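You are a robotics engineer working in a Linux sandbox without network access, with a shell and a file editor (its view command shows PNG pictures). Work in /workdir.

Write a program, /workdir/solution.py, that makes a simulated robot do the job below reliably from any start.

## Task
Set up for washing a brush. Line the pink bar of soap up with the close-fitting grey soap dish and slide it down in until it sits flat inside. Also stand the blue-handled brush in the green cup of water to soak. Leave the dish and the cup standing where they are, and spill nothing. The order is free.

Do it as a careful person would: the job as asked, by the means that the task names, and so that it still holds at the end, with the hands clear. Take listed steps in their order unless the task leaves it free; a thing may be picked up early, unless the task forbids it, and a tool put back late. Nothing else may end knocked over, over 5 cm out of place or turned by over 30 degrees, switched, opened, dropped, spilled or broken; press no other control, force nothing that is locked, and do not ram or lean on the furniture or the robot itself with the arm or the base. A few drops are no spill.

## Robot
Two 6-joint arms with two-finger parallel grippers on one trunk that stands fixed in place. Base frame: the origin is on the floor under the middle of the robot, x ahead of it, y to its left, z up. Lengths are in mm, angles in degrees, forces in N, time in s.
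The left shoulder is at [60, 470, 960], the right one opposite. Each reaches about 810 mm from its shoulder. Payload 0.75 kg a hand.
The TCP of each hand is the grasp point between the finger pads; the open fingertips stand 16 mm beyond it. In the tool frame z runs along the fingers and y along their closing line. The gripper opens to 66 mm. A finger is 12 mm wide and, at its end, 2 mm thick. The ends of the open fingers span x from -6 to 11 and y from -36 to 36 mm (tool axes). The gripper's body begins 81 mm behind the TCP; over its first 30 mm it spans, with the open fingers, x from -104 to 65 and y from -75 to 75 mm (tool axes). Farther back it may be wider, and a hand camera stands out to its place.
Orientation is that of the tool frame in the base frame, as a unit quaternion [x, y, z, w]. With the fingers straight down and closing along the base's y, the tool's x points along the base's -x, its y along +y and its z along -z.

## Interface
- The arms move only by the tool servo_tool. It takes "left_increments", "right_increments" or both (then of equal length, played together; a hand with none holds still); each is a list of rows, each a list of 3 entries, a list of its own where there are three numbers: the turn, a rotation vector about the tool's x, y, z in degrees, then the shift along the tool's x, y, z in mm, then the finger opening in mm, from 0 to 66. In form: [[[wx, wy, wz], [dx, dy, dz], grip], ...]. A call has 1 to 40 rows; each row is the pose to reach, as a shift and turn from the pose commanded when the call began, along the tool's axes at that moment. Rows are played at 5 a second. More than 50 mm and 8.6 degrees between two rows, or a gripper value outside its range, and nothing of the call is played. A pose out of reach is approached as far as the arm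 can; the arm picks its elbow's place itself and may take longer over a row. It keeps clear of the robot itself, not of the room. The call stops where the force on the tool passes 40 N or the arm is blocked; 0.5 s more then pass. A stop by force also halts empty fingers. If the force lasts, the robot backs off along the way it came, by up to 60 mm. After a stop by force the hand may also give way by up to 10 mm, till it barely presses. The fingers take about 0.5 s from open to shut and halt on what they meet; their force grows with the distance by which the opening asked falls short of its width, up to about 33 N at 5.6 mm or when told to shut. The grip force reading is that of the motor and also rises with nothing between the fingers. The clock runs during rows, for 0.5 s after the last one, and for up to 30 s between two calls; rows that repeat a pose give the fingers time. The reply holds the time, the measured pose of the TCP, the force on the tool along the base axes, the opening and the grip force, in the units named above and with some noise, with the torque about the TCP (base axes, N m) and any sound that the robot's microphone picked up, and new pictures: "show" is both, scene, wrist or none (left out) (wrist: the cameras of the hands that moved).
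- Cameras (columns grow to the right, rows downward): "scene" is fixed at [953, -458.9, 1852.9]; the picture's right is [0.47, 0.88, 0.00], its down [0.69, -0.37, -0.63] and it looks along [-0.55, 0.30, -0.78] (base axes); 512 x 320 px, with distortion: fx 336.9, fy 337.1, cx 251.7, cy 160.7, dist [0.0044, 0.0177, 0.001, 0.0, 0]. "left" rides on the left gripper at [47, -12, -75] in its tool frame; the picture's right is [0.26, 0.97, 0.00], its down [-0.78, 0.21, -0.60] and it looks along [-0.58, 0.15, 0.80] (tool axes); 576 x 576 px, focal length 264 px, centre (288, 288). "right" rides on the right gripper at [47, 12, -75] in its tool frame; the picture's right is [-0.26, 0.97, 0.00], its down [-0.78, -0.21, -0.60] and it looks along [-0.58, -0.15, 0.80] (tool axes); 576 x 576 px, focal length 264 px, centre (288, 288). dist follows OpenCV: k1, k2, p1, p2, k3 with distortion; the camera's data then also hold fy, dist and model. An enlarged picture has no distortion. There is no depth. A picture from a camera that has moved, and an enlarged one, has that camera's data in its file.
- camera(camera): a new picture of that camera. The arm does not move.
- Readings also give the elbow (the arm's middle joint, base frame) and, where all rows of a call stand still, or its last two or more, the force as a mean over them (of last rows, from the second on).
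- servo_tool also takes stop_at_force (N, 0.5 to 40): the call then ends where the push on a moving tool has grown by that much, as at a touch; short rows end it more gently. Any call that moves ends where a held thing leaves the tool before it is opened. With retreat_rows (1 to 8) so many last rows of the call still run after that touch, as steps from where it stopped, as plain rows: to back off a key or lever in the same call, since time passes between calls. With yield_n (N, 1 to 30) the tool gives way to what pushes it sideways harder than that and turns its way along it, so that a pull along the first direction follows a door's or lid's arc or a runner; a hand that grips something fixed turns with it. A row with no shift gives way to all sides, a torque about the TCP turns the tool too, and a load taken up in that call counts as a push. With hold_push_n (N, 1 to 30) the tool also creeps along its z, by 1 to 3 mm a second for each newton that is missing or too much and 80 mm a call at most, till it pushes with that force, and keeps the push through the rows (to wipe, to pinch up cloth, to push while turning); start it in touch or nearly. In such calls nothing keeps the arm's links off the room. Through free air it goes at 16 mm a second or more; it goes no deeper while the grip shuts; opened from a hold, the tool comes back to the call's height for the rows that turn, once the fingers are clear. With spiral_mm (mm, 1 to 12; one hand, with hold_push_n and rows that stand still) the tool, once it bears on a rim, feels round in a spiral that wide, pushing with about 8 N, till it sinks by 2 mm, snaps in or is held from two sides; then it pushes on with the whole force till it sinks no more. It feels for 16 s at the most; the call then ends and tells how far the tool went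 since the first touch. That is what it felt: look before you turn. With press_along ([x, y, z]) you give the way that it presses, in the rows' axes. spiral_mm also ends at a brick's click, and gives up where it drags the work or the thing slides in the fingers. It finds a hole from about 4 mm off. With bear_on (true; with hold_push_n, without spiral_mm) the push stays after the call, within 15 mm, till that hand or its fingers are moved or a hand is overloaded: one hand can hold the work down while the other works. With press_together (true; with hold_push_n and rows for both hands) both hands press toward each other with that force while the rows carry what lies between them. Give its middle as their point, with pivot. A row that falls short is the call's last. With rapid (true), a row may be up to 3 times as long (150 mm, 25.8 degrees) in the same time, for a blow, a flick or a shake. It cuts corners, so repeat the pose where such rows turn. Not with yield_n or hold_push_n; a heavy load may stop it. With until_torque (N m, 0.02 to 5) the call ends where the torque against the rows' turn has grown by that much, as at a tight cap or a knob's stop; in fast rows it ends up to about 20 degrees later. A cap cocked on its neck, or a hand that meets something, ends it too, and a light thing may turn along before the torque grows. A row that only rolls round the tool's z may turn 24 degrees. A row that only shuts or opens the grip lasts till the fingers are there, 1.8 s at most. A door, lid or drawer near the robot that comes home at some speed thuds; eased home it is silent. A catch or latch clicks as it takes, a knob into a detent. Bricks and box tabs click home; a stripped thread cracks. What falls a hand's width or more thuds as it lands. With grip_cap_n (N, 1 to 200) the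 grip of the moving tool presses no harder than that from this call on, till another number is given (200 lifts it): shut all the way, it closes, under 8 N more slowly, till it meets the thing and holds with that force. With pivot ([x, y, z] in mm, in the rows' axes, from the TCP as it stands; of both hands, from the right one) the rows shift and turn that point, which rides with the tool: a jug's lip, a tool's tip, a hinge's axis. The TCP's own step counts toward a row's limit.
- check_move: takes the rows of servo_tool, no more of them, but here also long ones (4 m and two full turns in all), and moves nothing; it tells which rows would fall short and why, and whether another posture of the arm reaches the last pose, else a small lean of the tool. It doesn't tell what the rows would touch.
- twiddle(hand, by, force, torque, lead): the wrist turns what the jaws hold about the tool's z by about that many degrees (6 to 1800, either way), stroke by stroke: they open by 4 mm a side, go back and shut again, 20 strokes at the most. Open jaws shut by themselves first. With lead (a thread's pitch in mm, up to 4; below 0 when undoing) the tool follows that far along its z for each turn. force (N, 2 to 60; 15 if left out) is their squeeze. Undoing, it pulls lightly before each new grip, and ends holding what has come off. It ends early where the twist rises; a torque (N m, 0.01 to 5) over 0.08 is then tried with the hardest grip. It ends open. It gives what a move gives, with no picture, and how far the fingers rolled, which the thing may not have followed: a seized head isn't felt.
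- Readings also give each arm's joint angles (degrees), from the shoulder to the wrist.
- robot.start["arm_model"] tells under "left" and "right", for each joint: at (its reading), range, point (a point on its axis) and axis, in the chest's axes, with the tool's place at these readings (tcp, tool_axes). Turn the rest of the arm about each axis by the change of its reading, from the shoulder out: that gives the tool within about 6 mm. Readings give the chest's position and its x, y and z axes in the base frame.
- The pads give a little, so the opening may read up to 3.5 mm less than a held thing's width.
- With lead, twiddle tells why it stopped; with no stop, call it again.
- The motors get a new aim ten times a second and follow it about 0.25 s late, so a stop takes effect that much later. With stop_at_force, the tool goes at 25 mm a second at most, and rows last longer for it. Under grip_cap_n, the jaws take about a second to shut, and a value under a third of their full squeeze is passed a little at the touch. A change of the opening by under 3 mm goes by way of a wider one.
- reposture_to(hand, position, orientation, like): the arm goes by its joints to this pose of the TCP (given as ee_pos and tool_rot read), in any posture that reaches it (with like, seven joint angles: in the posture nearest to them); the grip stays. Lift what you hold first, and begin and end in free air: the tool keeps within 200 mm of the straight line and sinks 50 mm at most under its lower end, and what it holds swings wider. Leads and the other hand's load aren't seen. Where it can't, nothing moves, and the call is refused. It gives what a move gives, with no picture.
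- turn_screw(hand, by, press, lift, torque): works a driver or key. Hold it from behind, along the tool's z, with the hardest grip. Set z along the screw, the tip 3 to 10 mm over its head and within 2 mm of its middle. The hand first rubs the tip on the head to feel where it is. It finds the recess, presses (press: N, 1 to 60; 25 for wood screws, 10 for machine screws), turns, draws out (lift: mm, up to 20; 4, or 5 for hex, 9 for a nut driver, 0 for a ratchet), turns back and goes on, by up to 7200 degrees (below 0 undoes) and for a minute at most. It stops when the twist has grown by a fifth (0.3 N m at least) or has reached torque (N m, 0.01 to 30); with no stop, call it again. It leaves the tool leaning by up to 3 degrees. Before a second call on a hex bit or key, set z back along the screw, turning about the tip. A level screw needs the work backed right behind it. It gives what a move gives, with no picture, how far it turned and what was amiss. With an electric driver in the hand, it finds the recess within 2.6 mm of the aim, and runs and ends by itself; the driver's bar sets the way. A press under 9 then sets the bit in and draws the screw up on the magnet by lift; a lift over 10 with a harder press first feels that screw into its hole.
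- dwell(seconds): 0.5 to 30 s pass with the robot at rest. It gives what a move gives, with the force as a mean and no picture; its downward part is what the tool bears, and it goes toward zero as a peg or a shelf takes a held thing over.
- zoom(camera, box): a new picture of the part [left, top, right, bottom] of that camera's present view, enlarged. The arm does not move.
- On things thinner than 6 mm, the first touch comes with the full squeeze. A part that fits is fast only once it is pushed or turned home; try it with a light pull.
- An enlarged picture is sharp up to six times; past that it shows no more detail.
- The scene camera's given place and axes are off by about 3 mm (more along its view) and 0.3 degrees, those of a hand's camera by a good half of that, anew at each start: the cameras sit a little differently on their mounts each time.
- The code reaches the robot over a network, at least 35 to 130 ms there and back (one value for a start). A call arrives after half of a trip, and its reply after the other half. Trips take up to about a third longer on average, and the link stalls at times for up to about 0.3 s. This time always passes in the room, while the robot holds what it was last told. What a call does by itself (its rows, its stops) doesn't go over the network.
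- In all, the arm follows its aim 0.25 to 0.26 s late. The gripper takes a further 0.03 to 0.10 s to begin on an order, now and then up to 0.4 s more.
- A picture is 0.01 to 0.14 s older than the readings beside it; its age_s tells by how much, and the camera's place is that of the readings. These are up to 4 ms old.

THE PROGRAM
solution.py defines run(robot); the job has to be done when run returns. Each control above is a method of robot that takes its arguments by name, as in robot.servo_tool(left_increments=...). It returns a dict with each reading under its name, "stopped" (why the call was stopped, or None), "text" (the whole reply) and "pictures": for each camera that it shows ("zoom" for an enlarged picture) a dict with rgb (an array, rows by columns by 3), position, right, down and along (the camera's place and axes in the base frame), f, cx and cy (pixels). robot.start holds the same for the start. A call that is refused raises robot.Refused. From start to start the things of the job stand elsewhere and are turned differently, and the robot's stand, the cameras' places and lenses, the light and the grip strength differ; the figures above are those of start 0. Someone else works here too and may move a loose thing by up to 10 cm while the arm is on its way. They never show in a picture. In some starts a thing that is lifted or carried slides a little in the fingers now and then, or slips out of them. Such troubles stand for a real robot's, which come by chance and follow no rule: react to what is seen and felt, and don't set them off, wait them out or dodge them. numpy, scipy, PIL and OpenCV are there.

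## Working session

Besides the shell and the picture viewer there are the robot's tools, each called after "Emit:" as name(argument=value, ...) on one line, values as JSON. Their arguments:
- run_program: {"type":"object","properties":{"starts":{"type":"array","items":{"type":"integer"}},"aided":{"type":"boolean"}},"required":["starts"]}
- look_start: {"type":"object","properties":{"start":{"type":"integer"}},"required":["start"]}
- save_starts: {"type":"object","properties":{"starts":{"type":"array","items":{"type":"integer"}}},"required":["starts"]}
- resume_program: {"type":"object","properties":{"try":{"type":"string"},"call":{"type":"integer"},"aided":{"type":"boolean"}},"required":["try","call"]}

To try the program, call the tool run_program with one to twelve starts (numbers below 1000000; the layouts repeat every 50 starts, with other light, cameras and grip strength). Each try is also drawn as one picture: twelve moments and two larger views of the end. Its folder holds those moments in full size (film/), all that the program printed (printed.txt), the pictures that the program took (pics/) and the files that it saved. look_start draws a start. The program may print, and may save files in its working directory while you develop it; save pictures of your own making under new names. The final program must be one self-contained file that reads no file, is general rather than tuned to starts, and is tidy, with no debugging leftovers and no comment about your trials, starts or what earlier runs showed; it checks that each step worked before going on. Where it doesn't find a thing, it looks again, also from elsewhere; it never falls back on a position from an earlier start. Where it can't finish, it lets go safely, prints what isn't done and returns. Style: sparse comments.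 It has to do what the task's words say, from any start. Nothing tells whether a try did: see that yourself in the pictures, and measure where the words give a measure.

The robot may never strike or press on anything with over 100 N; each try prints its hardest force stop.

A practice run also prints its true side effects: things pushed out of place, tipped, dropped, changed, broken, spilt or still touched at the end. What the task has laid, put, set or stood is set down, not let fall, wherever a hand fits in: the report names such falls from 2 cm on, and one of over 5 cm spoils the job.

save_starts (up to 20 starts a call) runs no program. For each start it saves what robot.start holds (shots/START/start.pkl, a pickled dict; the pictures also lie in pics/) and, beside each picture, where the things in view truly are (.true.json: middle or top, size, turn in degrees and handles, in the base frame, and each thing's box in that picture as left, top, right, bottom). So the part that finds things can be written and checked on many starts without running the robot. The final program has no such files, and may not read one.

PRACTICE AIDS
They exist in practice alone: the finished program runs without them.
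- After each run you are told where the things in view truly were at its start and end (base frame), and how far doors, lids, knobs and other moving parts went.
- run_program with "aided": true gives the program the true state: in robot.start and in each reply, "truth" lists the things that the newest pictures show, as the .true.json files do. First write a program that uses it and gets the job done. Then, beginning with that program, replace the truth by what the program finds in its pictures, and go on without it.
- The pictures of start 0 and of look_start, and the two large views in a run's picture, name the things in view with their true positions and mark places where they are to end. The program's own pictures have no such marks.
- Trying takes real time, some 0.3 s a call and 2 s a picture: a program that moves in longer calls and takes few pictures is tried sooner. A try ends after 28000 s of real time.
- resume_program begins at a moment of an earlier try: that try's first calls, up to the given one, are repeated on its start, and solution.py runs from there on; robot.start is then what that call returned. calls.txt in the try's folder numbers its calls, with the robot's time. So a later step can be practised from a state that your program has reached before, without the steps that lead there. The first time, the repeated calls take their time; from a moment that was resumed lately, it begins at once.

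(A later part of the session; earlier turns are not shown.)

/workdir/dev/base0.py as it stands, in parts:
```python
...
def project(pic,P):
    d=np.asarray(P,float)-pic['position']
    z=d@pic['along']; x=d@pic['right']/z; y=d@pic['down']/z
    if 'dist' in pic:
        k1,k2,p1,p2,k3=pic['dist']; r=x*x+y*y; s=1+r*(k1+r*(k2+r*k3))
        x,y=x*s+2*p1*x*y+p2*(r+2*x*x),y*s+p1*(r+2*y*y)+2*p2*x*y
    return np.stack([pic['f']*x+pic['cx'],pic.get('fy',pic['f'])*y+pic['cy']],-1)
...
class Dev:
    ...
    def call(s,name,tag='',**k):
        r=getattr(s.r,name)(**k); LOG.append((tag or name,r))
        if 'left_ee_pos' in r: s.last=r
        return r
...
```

View /workdir/v.png

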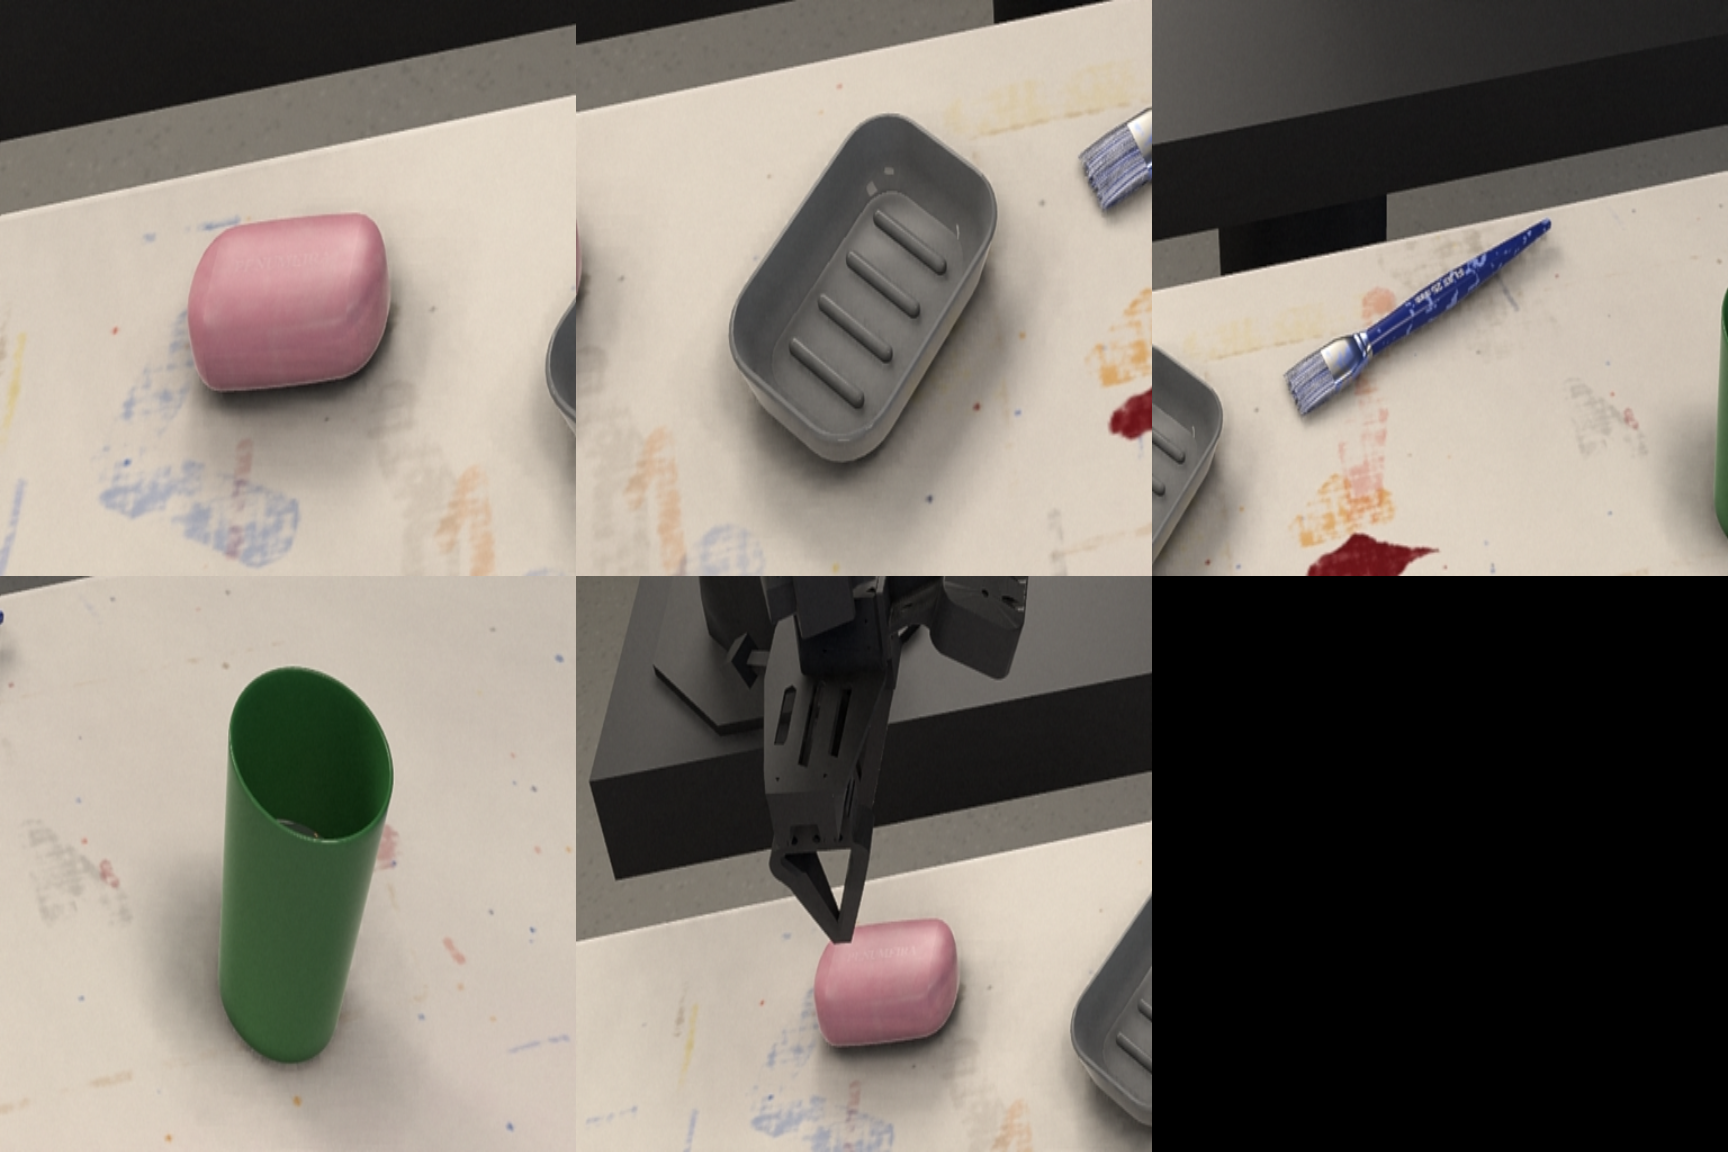

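View /workdir/w0.png

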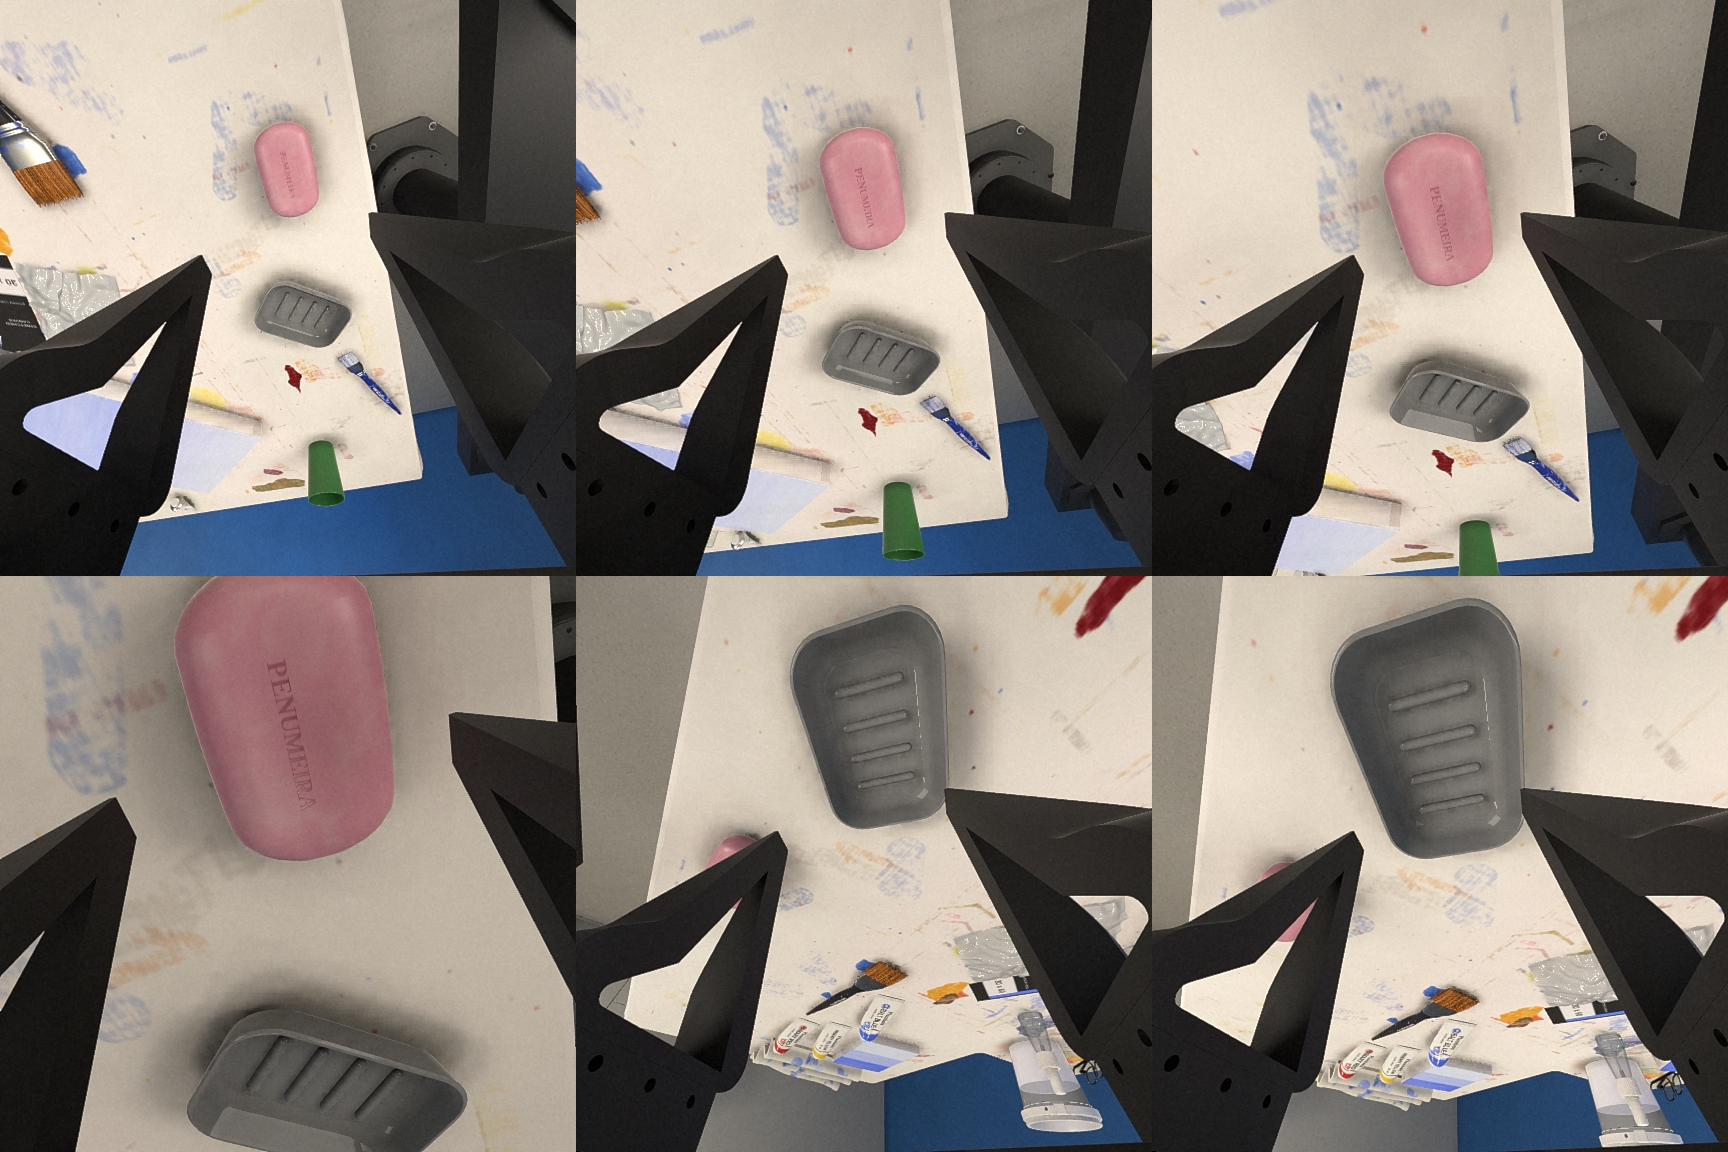

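View /workdir/w1.png

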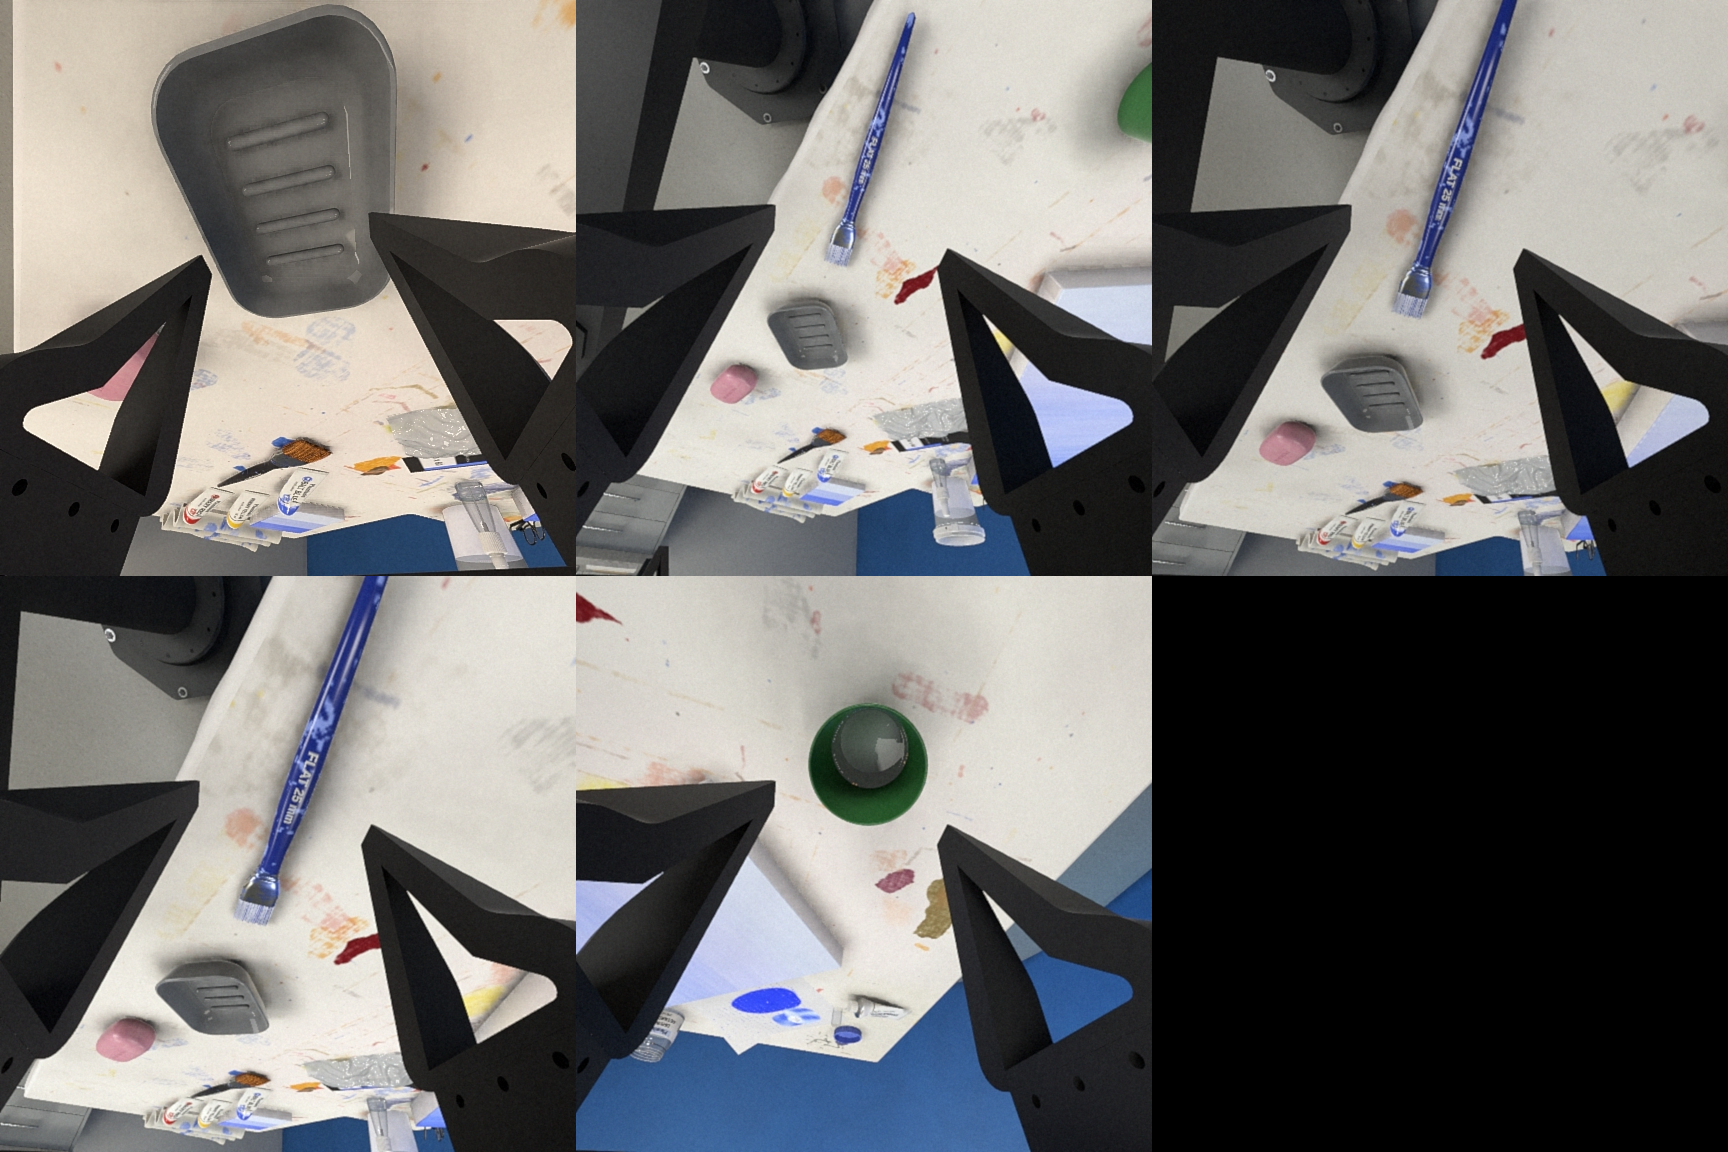

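```bash
cd /workdir && cat > dev/reg.py <<'E'
import numpy as np, cv2, pickle, time
from scipy.spatial.transform import Rotation as Rot
from scipy.optimize import least_squares
TABLE=860.
class View:
    def __init__(s,pic,p=None,R=None):
        s.pic=pic; s.rgb=pic['rgb']
        s.p=np.array(pic['position'],float) if p is None else p
        s.R=Rot.from_matrix(np.column_stack([pic['right'],pic['down'],pic['along']])).as_matrix() if R is None else R
        s.f=np.array([pic['f'],pic.get('fy',pic['f'])]); s.c=np.array([pic['cx'],pic['cy']])-0.5
        s.dist=pic.get('dist')
    def moved(s,p,R): return View(s.pic,p,R)
    def project(s,P):
        d=(np.asarray(P,float)-s.p)@s.R; z=np.maximum(d[...,2],1e-3)
        x,y=d[...,0]/z,d[...,1]/z
        if s.dist is not None:
            k1,k2,p1,p2,k3=s.dist; r=np.minimum(x*x+y*y,4); g=1+r*(k1+r*(k2+r*k3))
            x,y=x*g+2*p1*x*y+p2*(r+2*x*x),y*g+p1*(r+2*y*y)+2*p2*x*y
        return np.stack([x,y],-1)*s.f+s.c
    def ray(s,uv):
        n=(np.asarray(uv,float)-s.c)/s.f
        if s.dist is not None:
            n=cv2.undistortPoints(n.reshape(-1,1,2),np.eye(3),np.array(s.dist,float)).reshape(n.shape)
        d=np.concatenate([n,np.ones_like(n[...,:1])],-1)@s.R.T
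        return d/np.linalg.norm(d,axis=-1,keepdims=True)
    def hit(s,uv,z):
        d=s.ray(uv); return s.p+d*((z-s.p[2])/np.minimum(d[...,2:],-1e-6))
def grid(x0,x1,y0,y1,step=1.,z=TABLE):
    X,Y=np.meshgrid(np.arange(x0,x1,step),np.arange(y0,y1,step),indexing='ij')
    return np.stack([X,Y,np.full_like(X,z)],-1)
def sample(img,uv):
    uv=np.clip(uv,-10,1e4).astype(np.float32)
    return cv2.remap(img,uv[...,0],uv[...,1],cv2.INTER_LINEAR,borderValue=0)
def blur(a,s): return cv2.GaussianBlur(a,(0,0),s)
def table_colour(rgb):
    a=rgb.reshape(-1,3)[::7].astype(np.float32); v=a.min(1)
    return np.median(a[v>=0.8*np.percentile(v,97)],0)
def bare(rgb):
    n=blur(rgb.astype(np.float32),1)/table_colour(rgb)
    dark=(n.min(2)<0.55).astype(np.uint8)
    dark=cv2.morphologyEx(dark,cv2.MORPH_OPEN,np.ones((5,5),np.uint8))
    dark=cv2.morphologyEx(dark,cv2.MORPH_CLOSE,np.ones((15,15),np.uint8))
    return 1-cv2.dilate(dark,np.ones((9,9),np.uint8))
def specks(view,P,coarsest=2.5):
    uv=view.project(P)
    img=sample(np.log(blur(view.rgb.astype(np.float32),0.6)+8),uv)
    du=np.gradient(uv,axis=0); dv=np.gradient(uv,axis=1)
    area=np.abs(du[...,0]*dv[...,1]-du[...,1]*dv[...,0]); longest=np.maximum(np.linalg.norm(du,axis=-1),np.linalg.norm(dv,axis=-1))
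    step=P[1,0,0]-P[0,0,0]
    ok=((sample(bare(view.rgb).astype(np.float32),uv)>0.99)&(area/(longest+1e-9)>step/coarsest)).astype(np.float32)[...,None]
    ok3=np.repeat(ok,3,2)
    fine=blur(img*ok,1.0)/(blur(ok3,1.0)+1e-4); wide=blur(img*ok,5)/(blur(ok3,5)+1e-4)
    d=(fine-wide)*ok
    m=d.mean(2,keepdims=True)
    d=m+2.0*(d-m)
    return np.tanh(d/0.06).astype(np.float32),ok[...,0],area
E
cat > dev/t1.py <<'E'
import sys; sys.path.insert(0,'dev')
from reg import *
L=pickle.load(open('runs/004_start10/log.pkl','rb'))
P=grid(200,750,-600,500)
M=np.zeros(P.shape,np.float32); W=np.zeros(P.shape[:2],np.float32)
for t,r in L:
    if t.startswith('zoom_'):
        f,ok,a=specks(View(r['pictures']['zoom']),P); w=ok*blur(ok,3)
        M+=f*w[...,None]; W+=w
M/=W[...,None]+1e-6
r=dict(L)['soap1000']; f,ok,a=specks(View(r['pictures']['right']),P)
sh=lambda f,ok:((f*110+128)*(0.6+0.4*(ok>0))[...,None]).astype(np.uint8)[...,::-1]
cv2.imwrite('v.png',np.vstack([sh(M,W),sh(f,ok)]))
E
python3 dev/t1.py
```

```text
(no output)
```

View /workdir/v.png

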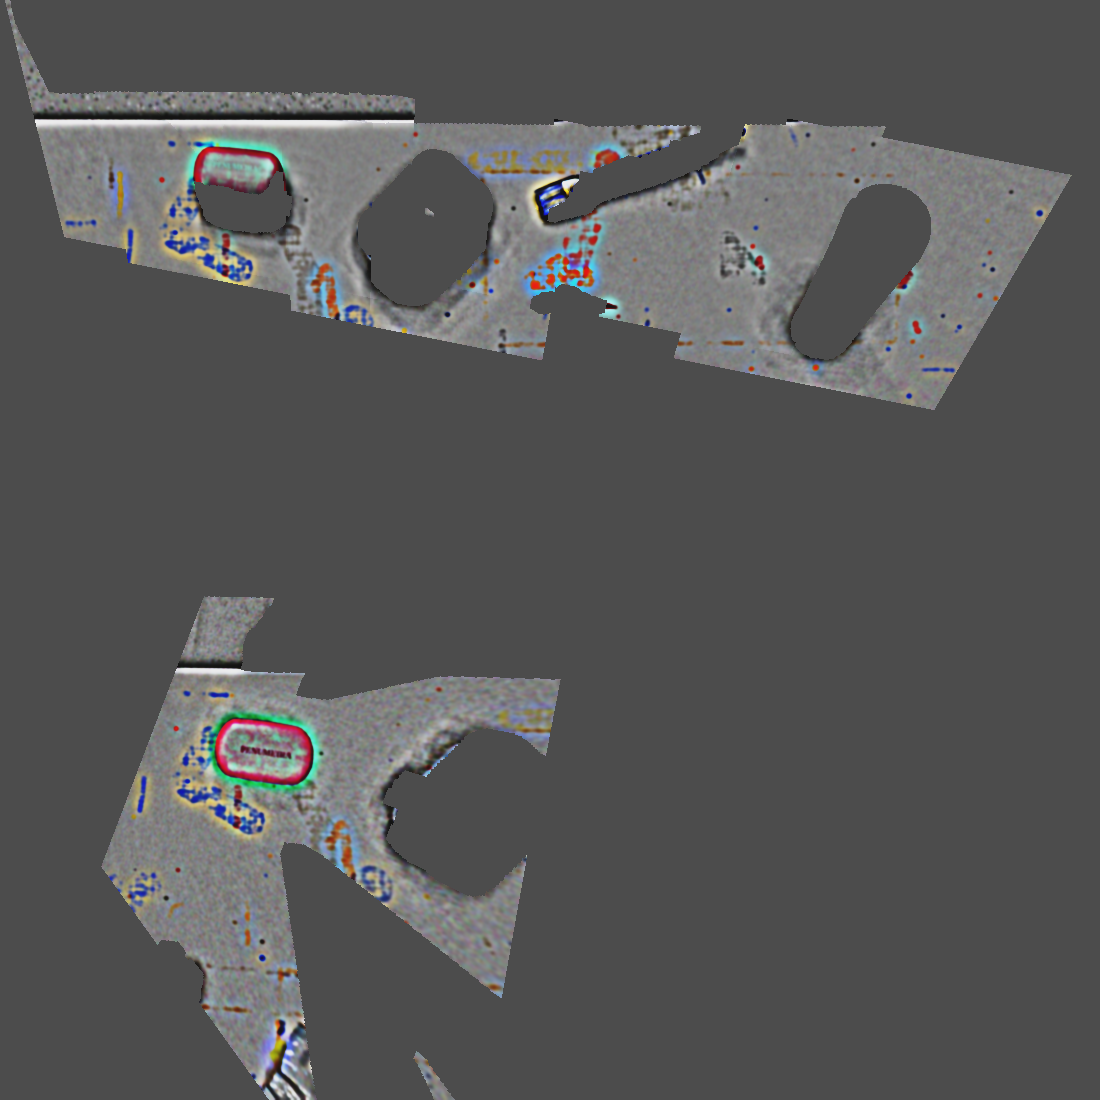

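```bash
cd /workdir && cat >> dev/reg.py <<'E'

class TableMap:
    X0,X1,Y0,Y1=150,850,-700,650
    def __init__(s):
        s.P=grid(s.X0,s.X1,s.Y0,s.Y1); s.sum=np.zeros(s.P.shape,np.float32); s.w=np.zeros(s.P.shape[:2],np.float32)
    def add(s,view):
        f,ok,a=specks(view,s.P); w=ok*blur(ok,3)**4
        s.sum+=f*w[...,None]; s.w+=w
        s.img=s.sum/(s.w[...,None]+1e-6); s.ok=(s.w>0).astype(np.float32)
    def window(s,view,half=260):
        c=view.hit(np.array([288.,170.]),TABLE)
        d=c-view.p; n=np.hypot(*d[:2])
        if n>200: c=view.p+d*200/n
        i=int(np.clip(c[0]-s.X0-half,0,s.P.shape[0]-2*half)); j=int(np.clip(c[1]-s.Y0-half,0,s.P.shape[1]-2*half))
        return np.s_[i:i+2*half,j:j+2*half]
    def matches(s,view,win,search,half,thr):
        P=s.P[win]; f,ok,area=specks(view,P); ok=ok*1
        g=f.mean(2)+0.5*(f[...,0]-f[...,2])
        inner=cv2.erode(ok,np.ones((7,7),np.uint8))
        e=cv2.cornerMinEigenVal(g.astype(np.float32),9,3)*inner
        pk=np.argwhere((e==cv2.dilate(e,np.ones((17,17),np.uint8)))&(e>2e-3))
        pk=pk[np.argsort(-e[pk[:,0],pk[:,1]])][:120]
        pad=search+half
        F=np.pad(f*inner[...,None],((pad,pad),(pad,pad),(0,0))); M=np.pad(s.img,((pad,pad),(pad,pad),(0,0)))
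        U,Q,S=[],[],[]
        for i,j in pk:
            t=F[i+search:i+pad+half+1,j+search:j+pad+half+1]
            a,b=i+win[0].start,j+win[1].start
            m=M[a:a+2*pad+1,b:b+2*pad+1]
            c=cv2.matchTemplate(m,t,cv2.TM_CCORR)
            en=cv2.boxFilter((m*m).sum(2),-1,(2*half+1,2*half+1),normalize=False)[half:-half,half:-half]
            c=c/np.sqrt((np.maximum(en,0)+2)*(t*t).sum())
            u,v=np.unravel_index(c.argmax(),c.shape)
            if c[u,v]<thr or min(u,v)==0 or max(u,v)==2*search: continue
            du=0.5*(c[u-1,v]-c[u+1,v])/(c[u-1,v]-2*c[u,v]+c[u+1,v]-1e-9); dv=0.5*(c[u,v-1]-c[u,v+1])/(c[u,v-1]-2*c[u,v]+c[u,v+1]-1e-9)
            U.append(view.project(P[i,j])); Q.append(P[i,j]+[u-search+du,v-search+dv,0]); S.append(c[u,v])
        return np.array(U),np.array(Q),np.array(S)
def perturbed(view,pivot,x):
    D=Rot.from_rotvec(x[:3],degrees=True).as_matrix()
    return view.moved(pivot+D@(view.p-pivot)+x[3:],D@view.R)
def locate(tm,view,pivot,dbg=False):
    win=tm.window(view); x=np.zeros(6); sig=np.array([4,4,4,8,8,8.])
    U,Q,S=tm.matches(view,win,50,20,0.3)
    if len(U)<4: return None
    def res(x,U,Q): return (perturbed(view,pivot,x).hit(U,TABLE)-Q)[:,:2]
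    r0=res(x,U,Q); J=np.stack([(res(np.eye(6)[k]*0.5,U,Q)-r0)/0.5 for k in range(6)],-1)
    rng=np.random.default_rng(0); best=(-1,None)
    for _ in range(600):
        k=rng.choice(len(U),3,replace=False); A=J[k].reshape(-1,6)/1.5
        y=np.linalg.solve(A.T@A+np.diag(sig**-2),-A.T@r0[k].ravel()/1.5)
        d=np.linalg.norm(r0+J@y,axis=1); sc=(S*np.exp(-(d/3.5)**2)).sum()-0.05*((y/sig)**2).sum()
        if sc>best[0]: best=(sc,y,d<5)
    x=best[1]; U,Q=U[best[2]],Q[best[2]]; n0=(len(U),len(S))
    for search,half in ((None,None),(6,12),(3,9)):
        if search: U,Q,S=tm.matches(perturbed(view,pivot,x),win,search,half,0.55)
        if len(U)<4: return None
        sol=least_squares(lambda x:np.r_[res(x,U,Q).ravel()/0.5,x/sig],x,loss='cauchy' if search else 'soft_l1',f_scale=1.5); x=sol.x
    d=np.linalg.norm(res(x,U,Q),axis=1)
    sd=np.sqrt(np.diag(np.linalg.inv(sol.jac.T@sol.jac)))
    return x,sd,n0,(d<1).sum(),len(d),np.median(d)
E
cat > dev/t1.py <<'E'
import sys; sys.path.insert(0,'dev')
from reg import *
np.set_printoptions(precision=1,suppress=True,linewidth=200)
L=pickle.load(open('runs/004_start10/log.pkl','rb'))
tm=TableMap()
for t,r in L:
    if t.startswith('zoom_'): tm.add(View(r['pictures']['zoom']))
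for t,r in L:
    for h in ('left','right'):
        if h in r['pictures']:
            t0=time.time()
            o=locate(tm,View(r['pictures'][h]),np.array(r[h+'_ee_pos']))
            print(t,h,o,round(time.time()-t0,1),r[h+'_joint angles'])
E
python3 dev/t1.py
```

```text
start left (array([-1.7, -1.2,  2.2,  6.6,  1.5, -1.4]), array([0.2, 0.2, 0.1, 1.2, 1. , 1.2]), (30, 45), np.int64(15), 17, np.float64(0.2137382987327771)) 0.7 [-0.2, -19.3, 0.0, 90.9, 0.1, 108.8, -0.3]
start right (array([-3.1, -0.2,  0.5,  9.5, -4.8, -0.4]), array([0.1, 0.2, 0.1, 1. , 0.9, 0.7]), (33, 90), np.int64(25), 30, np.float64(0.3938033194991604)) 0.7 [59.7, 10.2, 0.0, 60.0, 0.0, 110.4, 59.6]
soap1080 right (array([-2.9,  1.9,  1.2,  4.4, -5.5, -0.7]), array([0.1, 0.2, 0.1, 0.7, 0.5, 0.5]), (36, 64), np.int64(24), 28, np.float64(0.23682363392561506)) 0.7 [18.1, -1.4, 0.0, 87.5, 0.6, 93.6, -65.8]
soap1000 right (array([-2.8,  1.7,  1.7,  3.5, -6.4, -0.2]), array([0.1, 0.2, 0.1, 0.6, 0.4, 0.4]), (33, 64), np.int64(22), 24, np.float64(0.22547208446912495)) 0.7 [18.3, -0.8, 0.0, 101.9, 0.3, 78.4, -65.8]
soap950 right (array([-2.9,  1.8,  2.1,  3.2, -5.8,  0.2]), array([0.1, 0.1, 0.1, 0.3, 0.3, 0.4]), (29, 64), np.int64(22), 23, np.float64(0.1445606496853006)) 0.7 [18.6, 2.5, 0.0, 108.5, -0.2, 69.0, -65.4]
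dish1000 right (array([-2.9, -1.3,  1.6,  1. , -3.1, -0.9]), array([0.2, 0.2, 0.1, 0.6, 0.6, 0.5]), (31, 57), np.int64(19), 26, np.float64(0.5550374066172122)) 0.7 [37.7, 24.5, 0.0, 68.6, 0.1, 87.9, 80.5]
dish950 right (array([-3.2,  0.2,  1.8,  4.6, -2. , -0.2]), array([0.1, 0.1, 0.1, 0.3, 0.3, 0.3]), (28, 63), np.int64(23), 28, np.float64(0.44947259623382574)) 0.7 [37.8, 25.5, 0.0, 74.2, 0.1, 80.0, 80.6]
dish920 right (array([-3.2,  0.1,  2. ,  4.5, -1.8,  0.3]), array([0.1, 0.1, 0.1, 0.3, 0.2, 0.2]), (28, 45), np.int64(22), 25, np.float64(0.2580632515738631)) 0.6 [38.0, 26.5, 0.0, 79.2, -0.1, 73.9, 81.2]
brush1050 left (array([-1.9,  0.5,  2.4,  3. , -1. ,  0.4]), array([0.1, 0.1, 0. , 0.5, 0.4, 0.3]), (62, 81), np.int64(42), 50, np.float64(0.29880260048741614)) 0.7 [54.0, 38.8, 0.0, 33.8, -0.5, 108.2, -16.7]
brush980 left (array([-1.9,  0.4,  2.7,  2.8, -1.4,  0.5]), array([0.1, 0.1, 0.1, 0.2, 0.3, 0.2]), (74, 86), np.int64(38), 44, np.float64(0.26672172972394653)) 0.7 [54.3, 36.5, 0.0, 54.1, -0.5, 91.4, -17.1]
brush920 left (array([-2. ,  0.5,  2.9,  3.2, -1.4,  0.9]), array([0.1, 0.1, 0.1, 0.2, 0.2, 0.3]), (63, 87), np.int64(34), 42, np.float64(0.36967064099584146)) 0.7 [54.2, 35.2, 0.0, 64.4, 0.1, 80.3, -17.2]
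cup left (array([-2. , -0.8,  2.3,  1.3,  1.1,  0.2]), array([0.2, 0.3, 0.1, 1.1, 0.8, 0.3]), (34, 49), np.int64(20), 20, np.float64(0.17940230627427986)) 0.7 [28.0, 40.3, 0.0, 30.6, 0.5, 109.2, 28.1]
```

```bash
cd /workdir && cat > dev/kin.py <<'E'
def Rz(a):
    c,s=np.cos(np.radians(a)),np.sin(np.radians(a)); return np.array([[c,-s,0],[s,c,0],[0,0,1.]])
def Ry(a):
    c,s=np.cos(np.radians(a)),np.sin(np.radians(a)); return np.array([[c,0,s],[0,1,0],[-s,0,c]])
SH={'left':np.array([60,470,960.]),'right':np.array([60,-470,960.])}
SG={'left':np.array([-1,1,1,-1,1,-1.]),'right':np.ones(6)}
UPPER=np.array([60,0,300.]); FORE=300.; HAND=199.7
def joints(r,h): return np.array(r[h+'_joint angles'])[[0,1,3,4,5,6]]*SG[h]
def fk(h,q,full=False):
    A=Rz(q[0]); B=A@Ry(q[1]); C=B@Ry(q[2]); D=C@Rz(q[3]); E=D@Ry(q[4]); R=E@Rz(q[5])
    el=SH[h]+B@UPPER; w=el+C[:,2]*FORE; p=w+R[:,2]*HAND
    if full: return p,R,np.array([SH[h],SH[h],el,w,w,w]),np.array([A[:,2],A[:,1],A[:,1],C[:,2],D[:,1],R[:,2]])
    return p,R
def ik(h,p,R,near=None):
    w=p-R[:,2]*HAND-SH[h]; d=np.linalg.norm(w); a=np.linalg.norm(UPPER); off=np.degrees(np.arctan2(60,300))
    if d>=a+FORE: return None
    bend=np.degrees(np.arccos((d*d-a*a-FORE**2)/(2*a*FORE)))
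    q0=np.degrees(np.arctan2(w[1],w[0]))
    q1=np.degrees(np.arctan2(np.hypot(w[0],w[1]),w[2])-np.arccos((d*d+a*a-FORE**2)/(2*a*d)))-off
    q2=bend+off
    M=(Rz(q0)@Ry(q1+q2)).T@R
    q4=np.degrees(np.arccos(np.clip(M[2,2],-1,1))); q3=np.degrees(np.arctan2(M[1,2],M[0,2])); q5=np.degrees(np.arctan2(M[2,1],-M[2,0]))
    c=[np.array([q0,q1,q2,q3,q4,q5]),np.array([q0,q1,q2,(q3+360)%360-180,-q4,(q5+360)%360-180])]
    if near is None: return min(c,key=lambda q:abs(q[3]))
    return min(c,key=lambda q:np.abs(q-near).sum())
E
cat > dev/e2.py <<'E'
def run(robot):
    d=Dev(robot); out=[]
    try:
        for h in ('right','left'):
            sg=1 if h=='right' else -1
            for (rad,az,z,t,side,roll) in [(380,10,1010,0,0,0),(560,25,1010,0,0,40),(660,35,1010,35,15,-30),(600,10,1080,85,0,0)]:
                A=Rz(az*sg); p=SH[h]+A@[rad,0,0]; p[2]=z
                R=A@Ry(180-t)@Rot.from_euler('x',side,degrees=True).as_matrix()@Rz(roll)
                r=d.call('reposture_to',hand=h,position=p.tolist(),orientation=Rot.from_matrix(R).as_quat().tolist())
                qc=ik(h,p,R); print(h,np.round(qc,1),r[h+'_joint angles'],r['clock'],r['stopped'],r[h+'_ee_pos'],p)
                out.append((h,qc.copy(),r,'rep'))
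                for st in [.4]*6+[-.4]*10+[3,-3,1,1,-2]:
                    p0,R0=fk(h,qc); qc=qc+st*np.array([1,1,-1,1,1,1]); p1,R1=fk(h,qc)
                    row=[Rot.from_matrix(R0.T@R1).as_rotvec(degrees=True),R0.T@(p1-p0)]
                    n=3 if abs(st)>1.5 else 1
                    rows=[[(row[0]*(i+1)/n).tolist(),(row[1]*(i+1)/n).tolist(),66] for i in range(n)]; rows+=rows[-1:]
                    r=d.call('servo_tool',**{h+'_increments':rows},show='none'); out.append((h,qc.copy(),r,st))
                    if r['stopped']: print('STOP',r['stopped'])
                r=d.call('dwell',seconds=2); out.append((h,qc.copy(),r,0))
            d.call('reposture_to',hand=h,position=[300,-470*sg,1160],orientation=[0,1,0,0])
    finally:
        pickle.dump(out,open('id.pkl','wb'))
E
cat dev/base0.py dev/kin.py dev/e2.py > solution.py; python3 - <<'E'
import pickle,numpy as np
exec(open('dev/base0.py').read()); exec(open('dev/kin.py').read())
for t,r in pickle.load(open('runs/004_start10/log.pkl','rb')):
    if 'left_ee_pos' in r:
        for h in SH:
            q=joints(r,h); p,R=fk(h,q); Rm=Rot.from_quat(r[h+'_tool_rot']).as_matrix()
            print(t,h,np.round(p-r[h+'_ee_pos'],1),np.round(Rot.from_matrix(R@Rm.T).as_rotvec(degrees=True),2),np.round(ik(h,np.array(r[h+'_ee_pos']),Rm)-q,2))
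E
```

```text
start left [ 0.3  0.  -0. ] [ 0.02  0.06 -0.02] [ 0.01 -0.1   0.07 -0.02 -0.04 -0.01]
start right [-0.1  0.6 -0.1] [-0.06  0.07  0.1 ] [-0.04 -0.16  0.19 -0.04 -0.12  0.05]
soap1080 left [ 0.4 -0.1 -0.1] [ 0.02  0.06 -0.02] [ 0.04 -0.11  0.06 -0.02 -0.01  0.01]
soap1080 right [ 0.4 -0.   0.2] [-0.06  0.02  0.1 ] [-0.   -0.1   0.15  0.05 -0.09  0.1 ]
soap1000 left [ 0.1 -0.1 -0.1] [ 0.02  0.16 -0.02] [ 0.04 -0.11  0.06 -0.02 -0.11  0.01]
soap1000 right [ 0.2 -0.2  0.2] [-0.11  0.05  0.04] [-0.   -0.07  0.12  0.09 -0.13  0.02]
soap950 left [ 0.2 -0.1 -0.1] [ 0.02  0.16 -0.13] [ 0.04 -0.13  0.08 -0.02 -0.11 -0.1 ]
soap950 right [ 0.4  0.  -0.1] [ 0.07  0.01 -0.01] [ 0.06 -0.06  0.05 -0.07  0.02  0.07]
dish1000 left [ 0.4 -0.2  0.4] [ 0.02  0.06 -0.13] [ 0.06 -0.13  0.18 -0.02 -0.11 -0.08]
dish1000 right [ 0.6  0.  -0.5] [0.01 0.03 0.01] [ 0.05 -0.12  0.1  -0.02  0.    0.06]
dish950 left [ 0.5 -0.2  0.4] [ 0.02  0.06 -0.13] [ 0.06 -0.14  0.2  -0.02 -0.11 -0.08]
dish950 right [ 0.3  0.1 -0.2] [-0.02  0.06 -0.  ] [ 0.02 -0.11  0.14 -0.02 -0.08  0.02]
dish920 left [ 0.5 -0.2  0.4] [ 0.02  0.06 -0.13] [ 0.06 -0.14  0.2  -0.02 -0.11 -0.08]
dish920 right [-0.   0.6  0. ] [-0.02  0.07  0.15] [-0.04 -0.11  0.19 -0.03 -0.15  0.12]
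away left [ 0.5 -0.2  0.4] [ 0.02  0.06 -0.13] [ 0.06 -0.14  0.2  -0.02 -0.11 -0.08]
away right [ 0.3 -0.2  0. ] [-0.04  0.06  0.  ] [ 0.02 -0.09  0.12  0.03 -0.09  0.03]
brush1050 left [ 0.2 -0.2 -0.6] [ 0.13 -0.05 -0.08] [ 0.03 -0.17  0.2  -0.12 -0.1  -0.09]
brush1050 right [0.3 0.2 0.5] [-0.09 -0.01  0.12] [-0.07 -0.08  0.18  0.09 -0.12  0.05]
brush980 left [ 0.6  0.2 -0. ] [ 0.07 -0.03 -0.04] [-0.04 -0.09  0.15 -0.07 -0.1  -0.08]
brush980 right [0.2 0.2 0.1] [-0.09  0.11  0.12] [-0.06 -0.13  0.16  0.07 -0.16  0.06]
brush920 left [ 0.7 -0.  -0.7] [ 0.11 -0.02  0.07] [-0.03 -0.19  0.2  -0.08 -0.09  0.05]
brush920 right [ 0.4  0.4 -0. ] [-0.07  0.01  0.12] [-0.08 -0.1   0.12  0.07 -0.04  0.04]
up left [ 0.1 -0.  -0.4] [ 0.08  0.1  -0.01] [-0.03 -0.17  0.23  0.04 -0.18 -0.02]
up right [-0.1 -0.4  0.1] [-0.07  0.01  0.02] [ 0.01  0.02 -0.01  0.07 -0.04  0.04]
cup left [-0.1 -0.6 -0. ] [-0.03 -0.03 -0.18] [ 0.05 -0.03  0.05  0.01  0.02 -0.12]
cup right [ 0.4 -0.2  0. ] [-0.05  0.03  0.02] [ 0.02 -0.08  0.1   0.04 -0.05  0.04]
```

Emit:
run_program(starts=[10,63], aided=true)

```text
start 10: the program crashed; ended at 26 s after 24 calls; force stops 0; side effects: none; picture: runs/005_start10/film.png
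truly, at the start (base frame, mm): brush soap middle [394.0, -358.0, 875.0], turned 84.0 degrees; soap dish top [437.0, -177.0, 870.0], turned 137.0 degrees; blue flat brush middle [364.0, 51.0, 866.0], turned -71.0 degrees; mixing cup middle [522.0, 223.0, 910.0], turned -81.0 degrees; blue flat brush bristles middle [398.0, -49.0, 864.0], turned to 0.4 degrees (shut 0.0, open 55.0); soap dish middle [437.0, -177.0, 872.0], turned 137.0 degrees
truly, at the end (base frame, mm): brush soap middle [394.0, -358.0, 875.0], turned 84.0 degrees; soap dish top [437.0, -177.0, 870.0], turned 137.0 degrees; blue flat brush middle [364.0, 51.0, 866.0], turned -71.0 degrees; mixing cup middle [522.0, 223.0, 910.0], turned -81.0 degrees; wide flat brush bristles middle [633.0, -434.0, 866.0], turned to 0.6 degrees (shut 0.0, open 55.0); wide flat brush middle [620.0, -548.0, 866.0], turned 83.0 degrees; soap dish middle [437.0, -177.0, 872.0], turned 137.0 degrees; cobalt blue paint tube middle [710.0, -559.0, 871.0], turned -72.0 degrees; clear plastic wrapper middle [748.0, -266.0, 871.0], its own corners [[740.0, -158.0, 860.0], [651.0, -315.0, 863.0], [757.0, -374.0, 860.0], [845.0, -221.0, 860.0]], 87% lying open; blue flat brush bristles middle [398.0, -49.0, 864.0], turned to 0.4 degrees (shut 0.0, open 55.0); primary red paint tube middle [628.0, -749.0, 871.0], turned -90.0 degrees; black canvas label middle [826.0, -325.0, 861.0], its own corners [[839.0, -236.0, 868.0], [756.0, -384.0, 860.0], [812.0, -415.0, 860.0], [895.0, -267.0, 869.0]], 100% lying open; primary yellow paint tube middle [698.0, -720.0, 871.0], turned -78.0 degrees
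truly, parts that move: blue flat brush bristles turns from 0 (shut) to 55 (open) degrees: 0.4 at the start, 0.4 to 0.4 on the way, 0.4 at the end; wide flat brush bristles turns from 0 (shut) to 55 (open) degrees: 0.6 at the start, 0.6 to 0.6 on the way, 0.6 at the end
right [10.   4.5 94.1  0.  81.4  0. ] [10.3, 6.7, 0.0, 93.7, 0.0, 81.8, 0.3] 1.7 None [436.0, -402.0, 997.4] [ 434.22694614 -404.01369249 1010.        ]
Traceback (most recent call last):
  File "solution.py", line 86, in run
    r=d.call('reposture_to',hand=h,position=p.tolist(),orientation=Rot.from_matrix(R).as_quat().tolist())
  File "solution.py", line 20, in call
    r=getattr(s.r,name)(**k); LOG.append((tag or name,r))
Refused: it found no way there; nothing moved

start 63: the program crashed; ended at 27 s after 24 calls; force stops 0; side effects: none; picture: runs/005_start63/film.png
truly, at the start (base frame, mm): brush soap middle [502.0, -192.0, 875.0], turned -74.0 degrees; soap dish top [538.0, -3.0, 870.0], turned 81.0 degrees; blue flat brush middle [343.0, 200.0, 866.0], turned -101.0 degrees; mixing cup middle [439.0, 368.0, 910.0], turned -159.0 degrees; blue flat brush bristles middle [323.0, 97.0, 864.0], turned to 0.4 degrees (shut 0.0, open 55.0); soap dish middle [538.0, -3.0, 872.0], turned 81.0 degrees; wide flat brush middle [620.0, -498.0, 866.0], turned 83.0 degrees
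truly, at the end (base frame, mm): brush soap middle [502.0, -192.0, 875.0], turned -74.0 degrees; soap dish top [538.0, -3.0, 870.0], turned 81.0 degrees; blue flat brush middle [343.0, 200.0, 866.0], turned -101.0 degrees; mixing cup middle [439.0, 368.0, 910.0], turned -159.0 degrees; wide flat brush middle [620.0, -498.0, 866.0], turned 83.0 degrees; wide flat brush bristles middle [633.0, -384.0, 866.0], turned to 0.6 degrees (shut 0.0, open 55.0); blue flat brush bristles middle [323.0, 97.0, 864.0], turned to 0.4 degrees (shut 0.0, open 55.0); cobalt blue paint tube middle [710.0, -509.0, 871.0], turned -72.0 degrees; cobalt blue tube cap middle [725.0, -571.0, 880.0], turned -72.0 degrees; primary red paint tube middle [628.0, -699.0, 871.0], turned -90.0 degrees; primary yellow paint tube middle [698.0, -670.0, 871.0], turned -78.0 degrees; clear plastic wrapper middle [748.0, -216.0, 871.0], its own corners [[740.0, -108.0, 860.0], [651.0, -265.0, 863.0], [757.0, -324.0, 860.0], [845.0, -171.0, 860.0]], 87% lying open; soap dish middle [538.0, -3.0, 872.0], turned 81.0 degrees; primary yellow tube cap middle [707.0, -733.0, 880.0], turned -78.0 degrees; black canvas label middle [826.0, -275.0, 861.0], its own corners [[839.0, -186.0, 868.0], [756.0, -334.0, 860.0], [812.0, -365.0, 860.0], [895.0, -217.0, 869.0]], 100% lying open
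truly, parts that move: blue flat brush bristles turns from 0 (shut) to 55 (open) degrees: 0.4 at the start, 0.4 to 0.4 on the way, 0.4 at the end; wide flat brush bristles turns from 0 (shut) to 55 (open) degrees: 0.6 at the start, 0.6 to 0.6 on the way, 0.6 at the end
right [10.   4.5 94.1  0.  81.4  0. ] [10.0, 4.5, 0.0, 94.1, -0.2, 81.7, 0.2] 1.3 None [432.8, -404.9, 1009.6] [ 434.22694614 -404.01369249 1010.        ]
Traceback (most recent call last):
  File "solution.py", line 86, in run
    r=d.call('reposture_to',hand=h,position=p.tolist(),orientation=Rot.from_matrix(R).as_quat().tolist())
  File "solution.py", line 20, in call
    r=getattr(s.r,name)(**k); LOG.append((tag or name,r))
Refused: it found no way there; nothing moved
```

```bash
cd /workdir && sed -i 's/UPPER=np.array(\[60,0,300.\]); FORE=300.; HAND=199.7/UPPER=np.array([59.55,0,300.]); FORE=300.; HAND=199.7/; s/np.arctan2(60,300)/np.arctan2(59.55,300)/' dev/kin.py && sed -i 's/\[(380,10,1010,0,0,0),(560,25,1010,0,0,40),(660,35,1010,35,15,-30),(600,10,1080,85,0,0)\]/[(380,10,1010,0,0,0),(520,15,990,0,0,40),(660,-3,1030,40,15,-30),(600,-5,1120,85,0,0)]/' dev/e2.py && cat dev/base0.py dev/kin.py dev/e2.py > solution.py
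```

```text
(no output)
```

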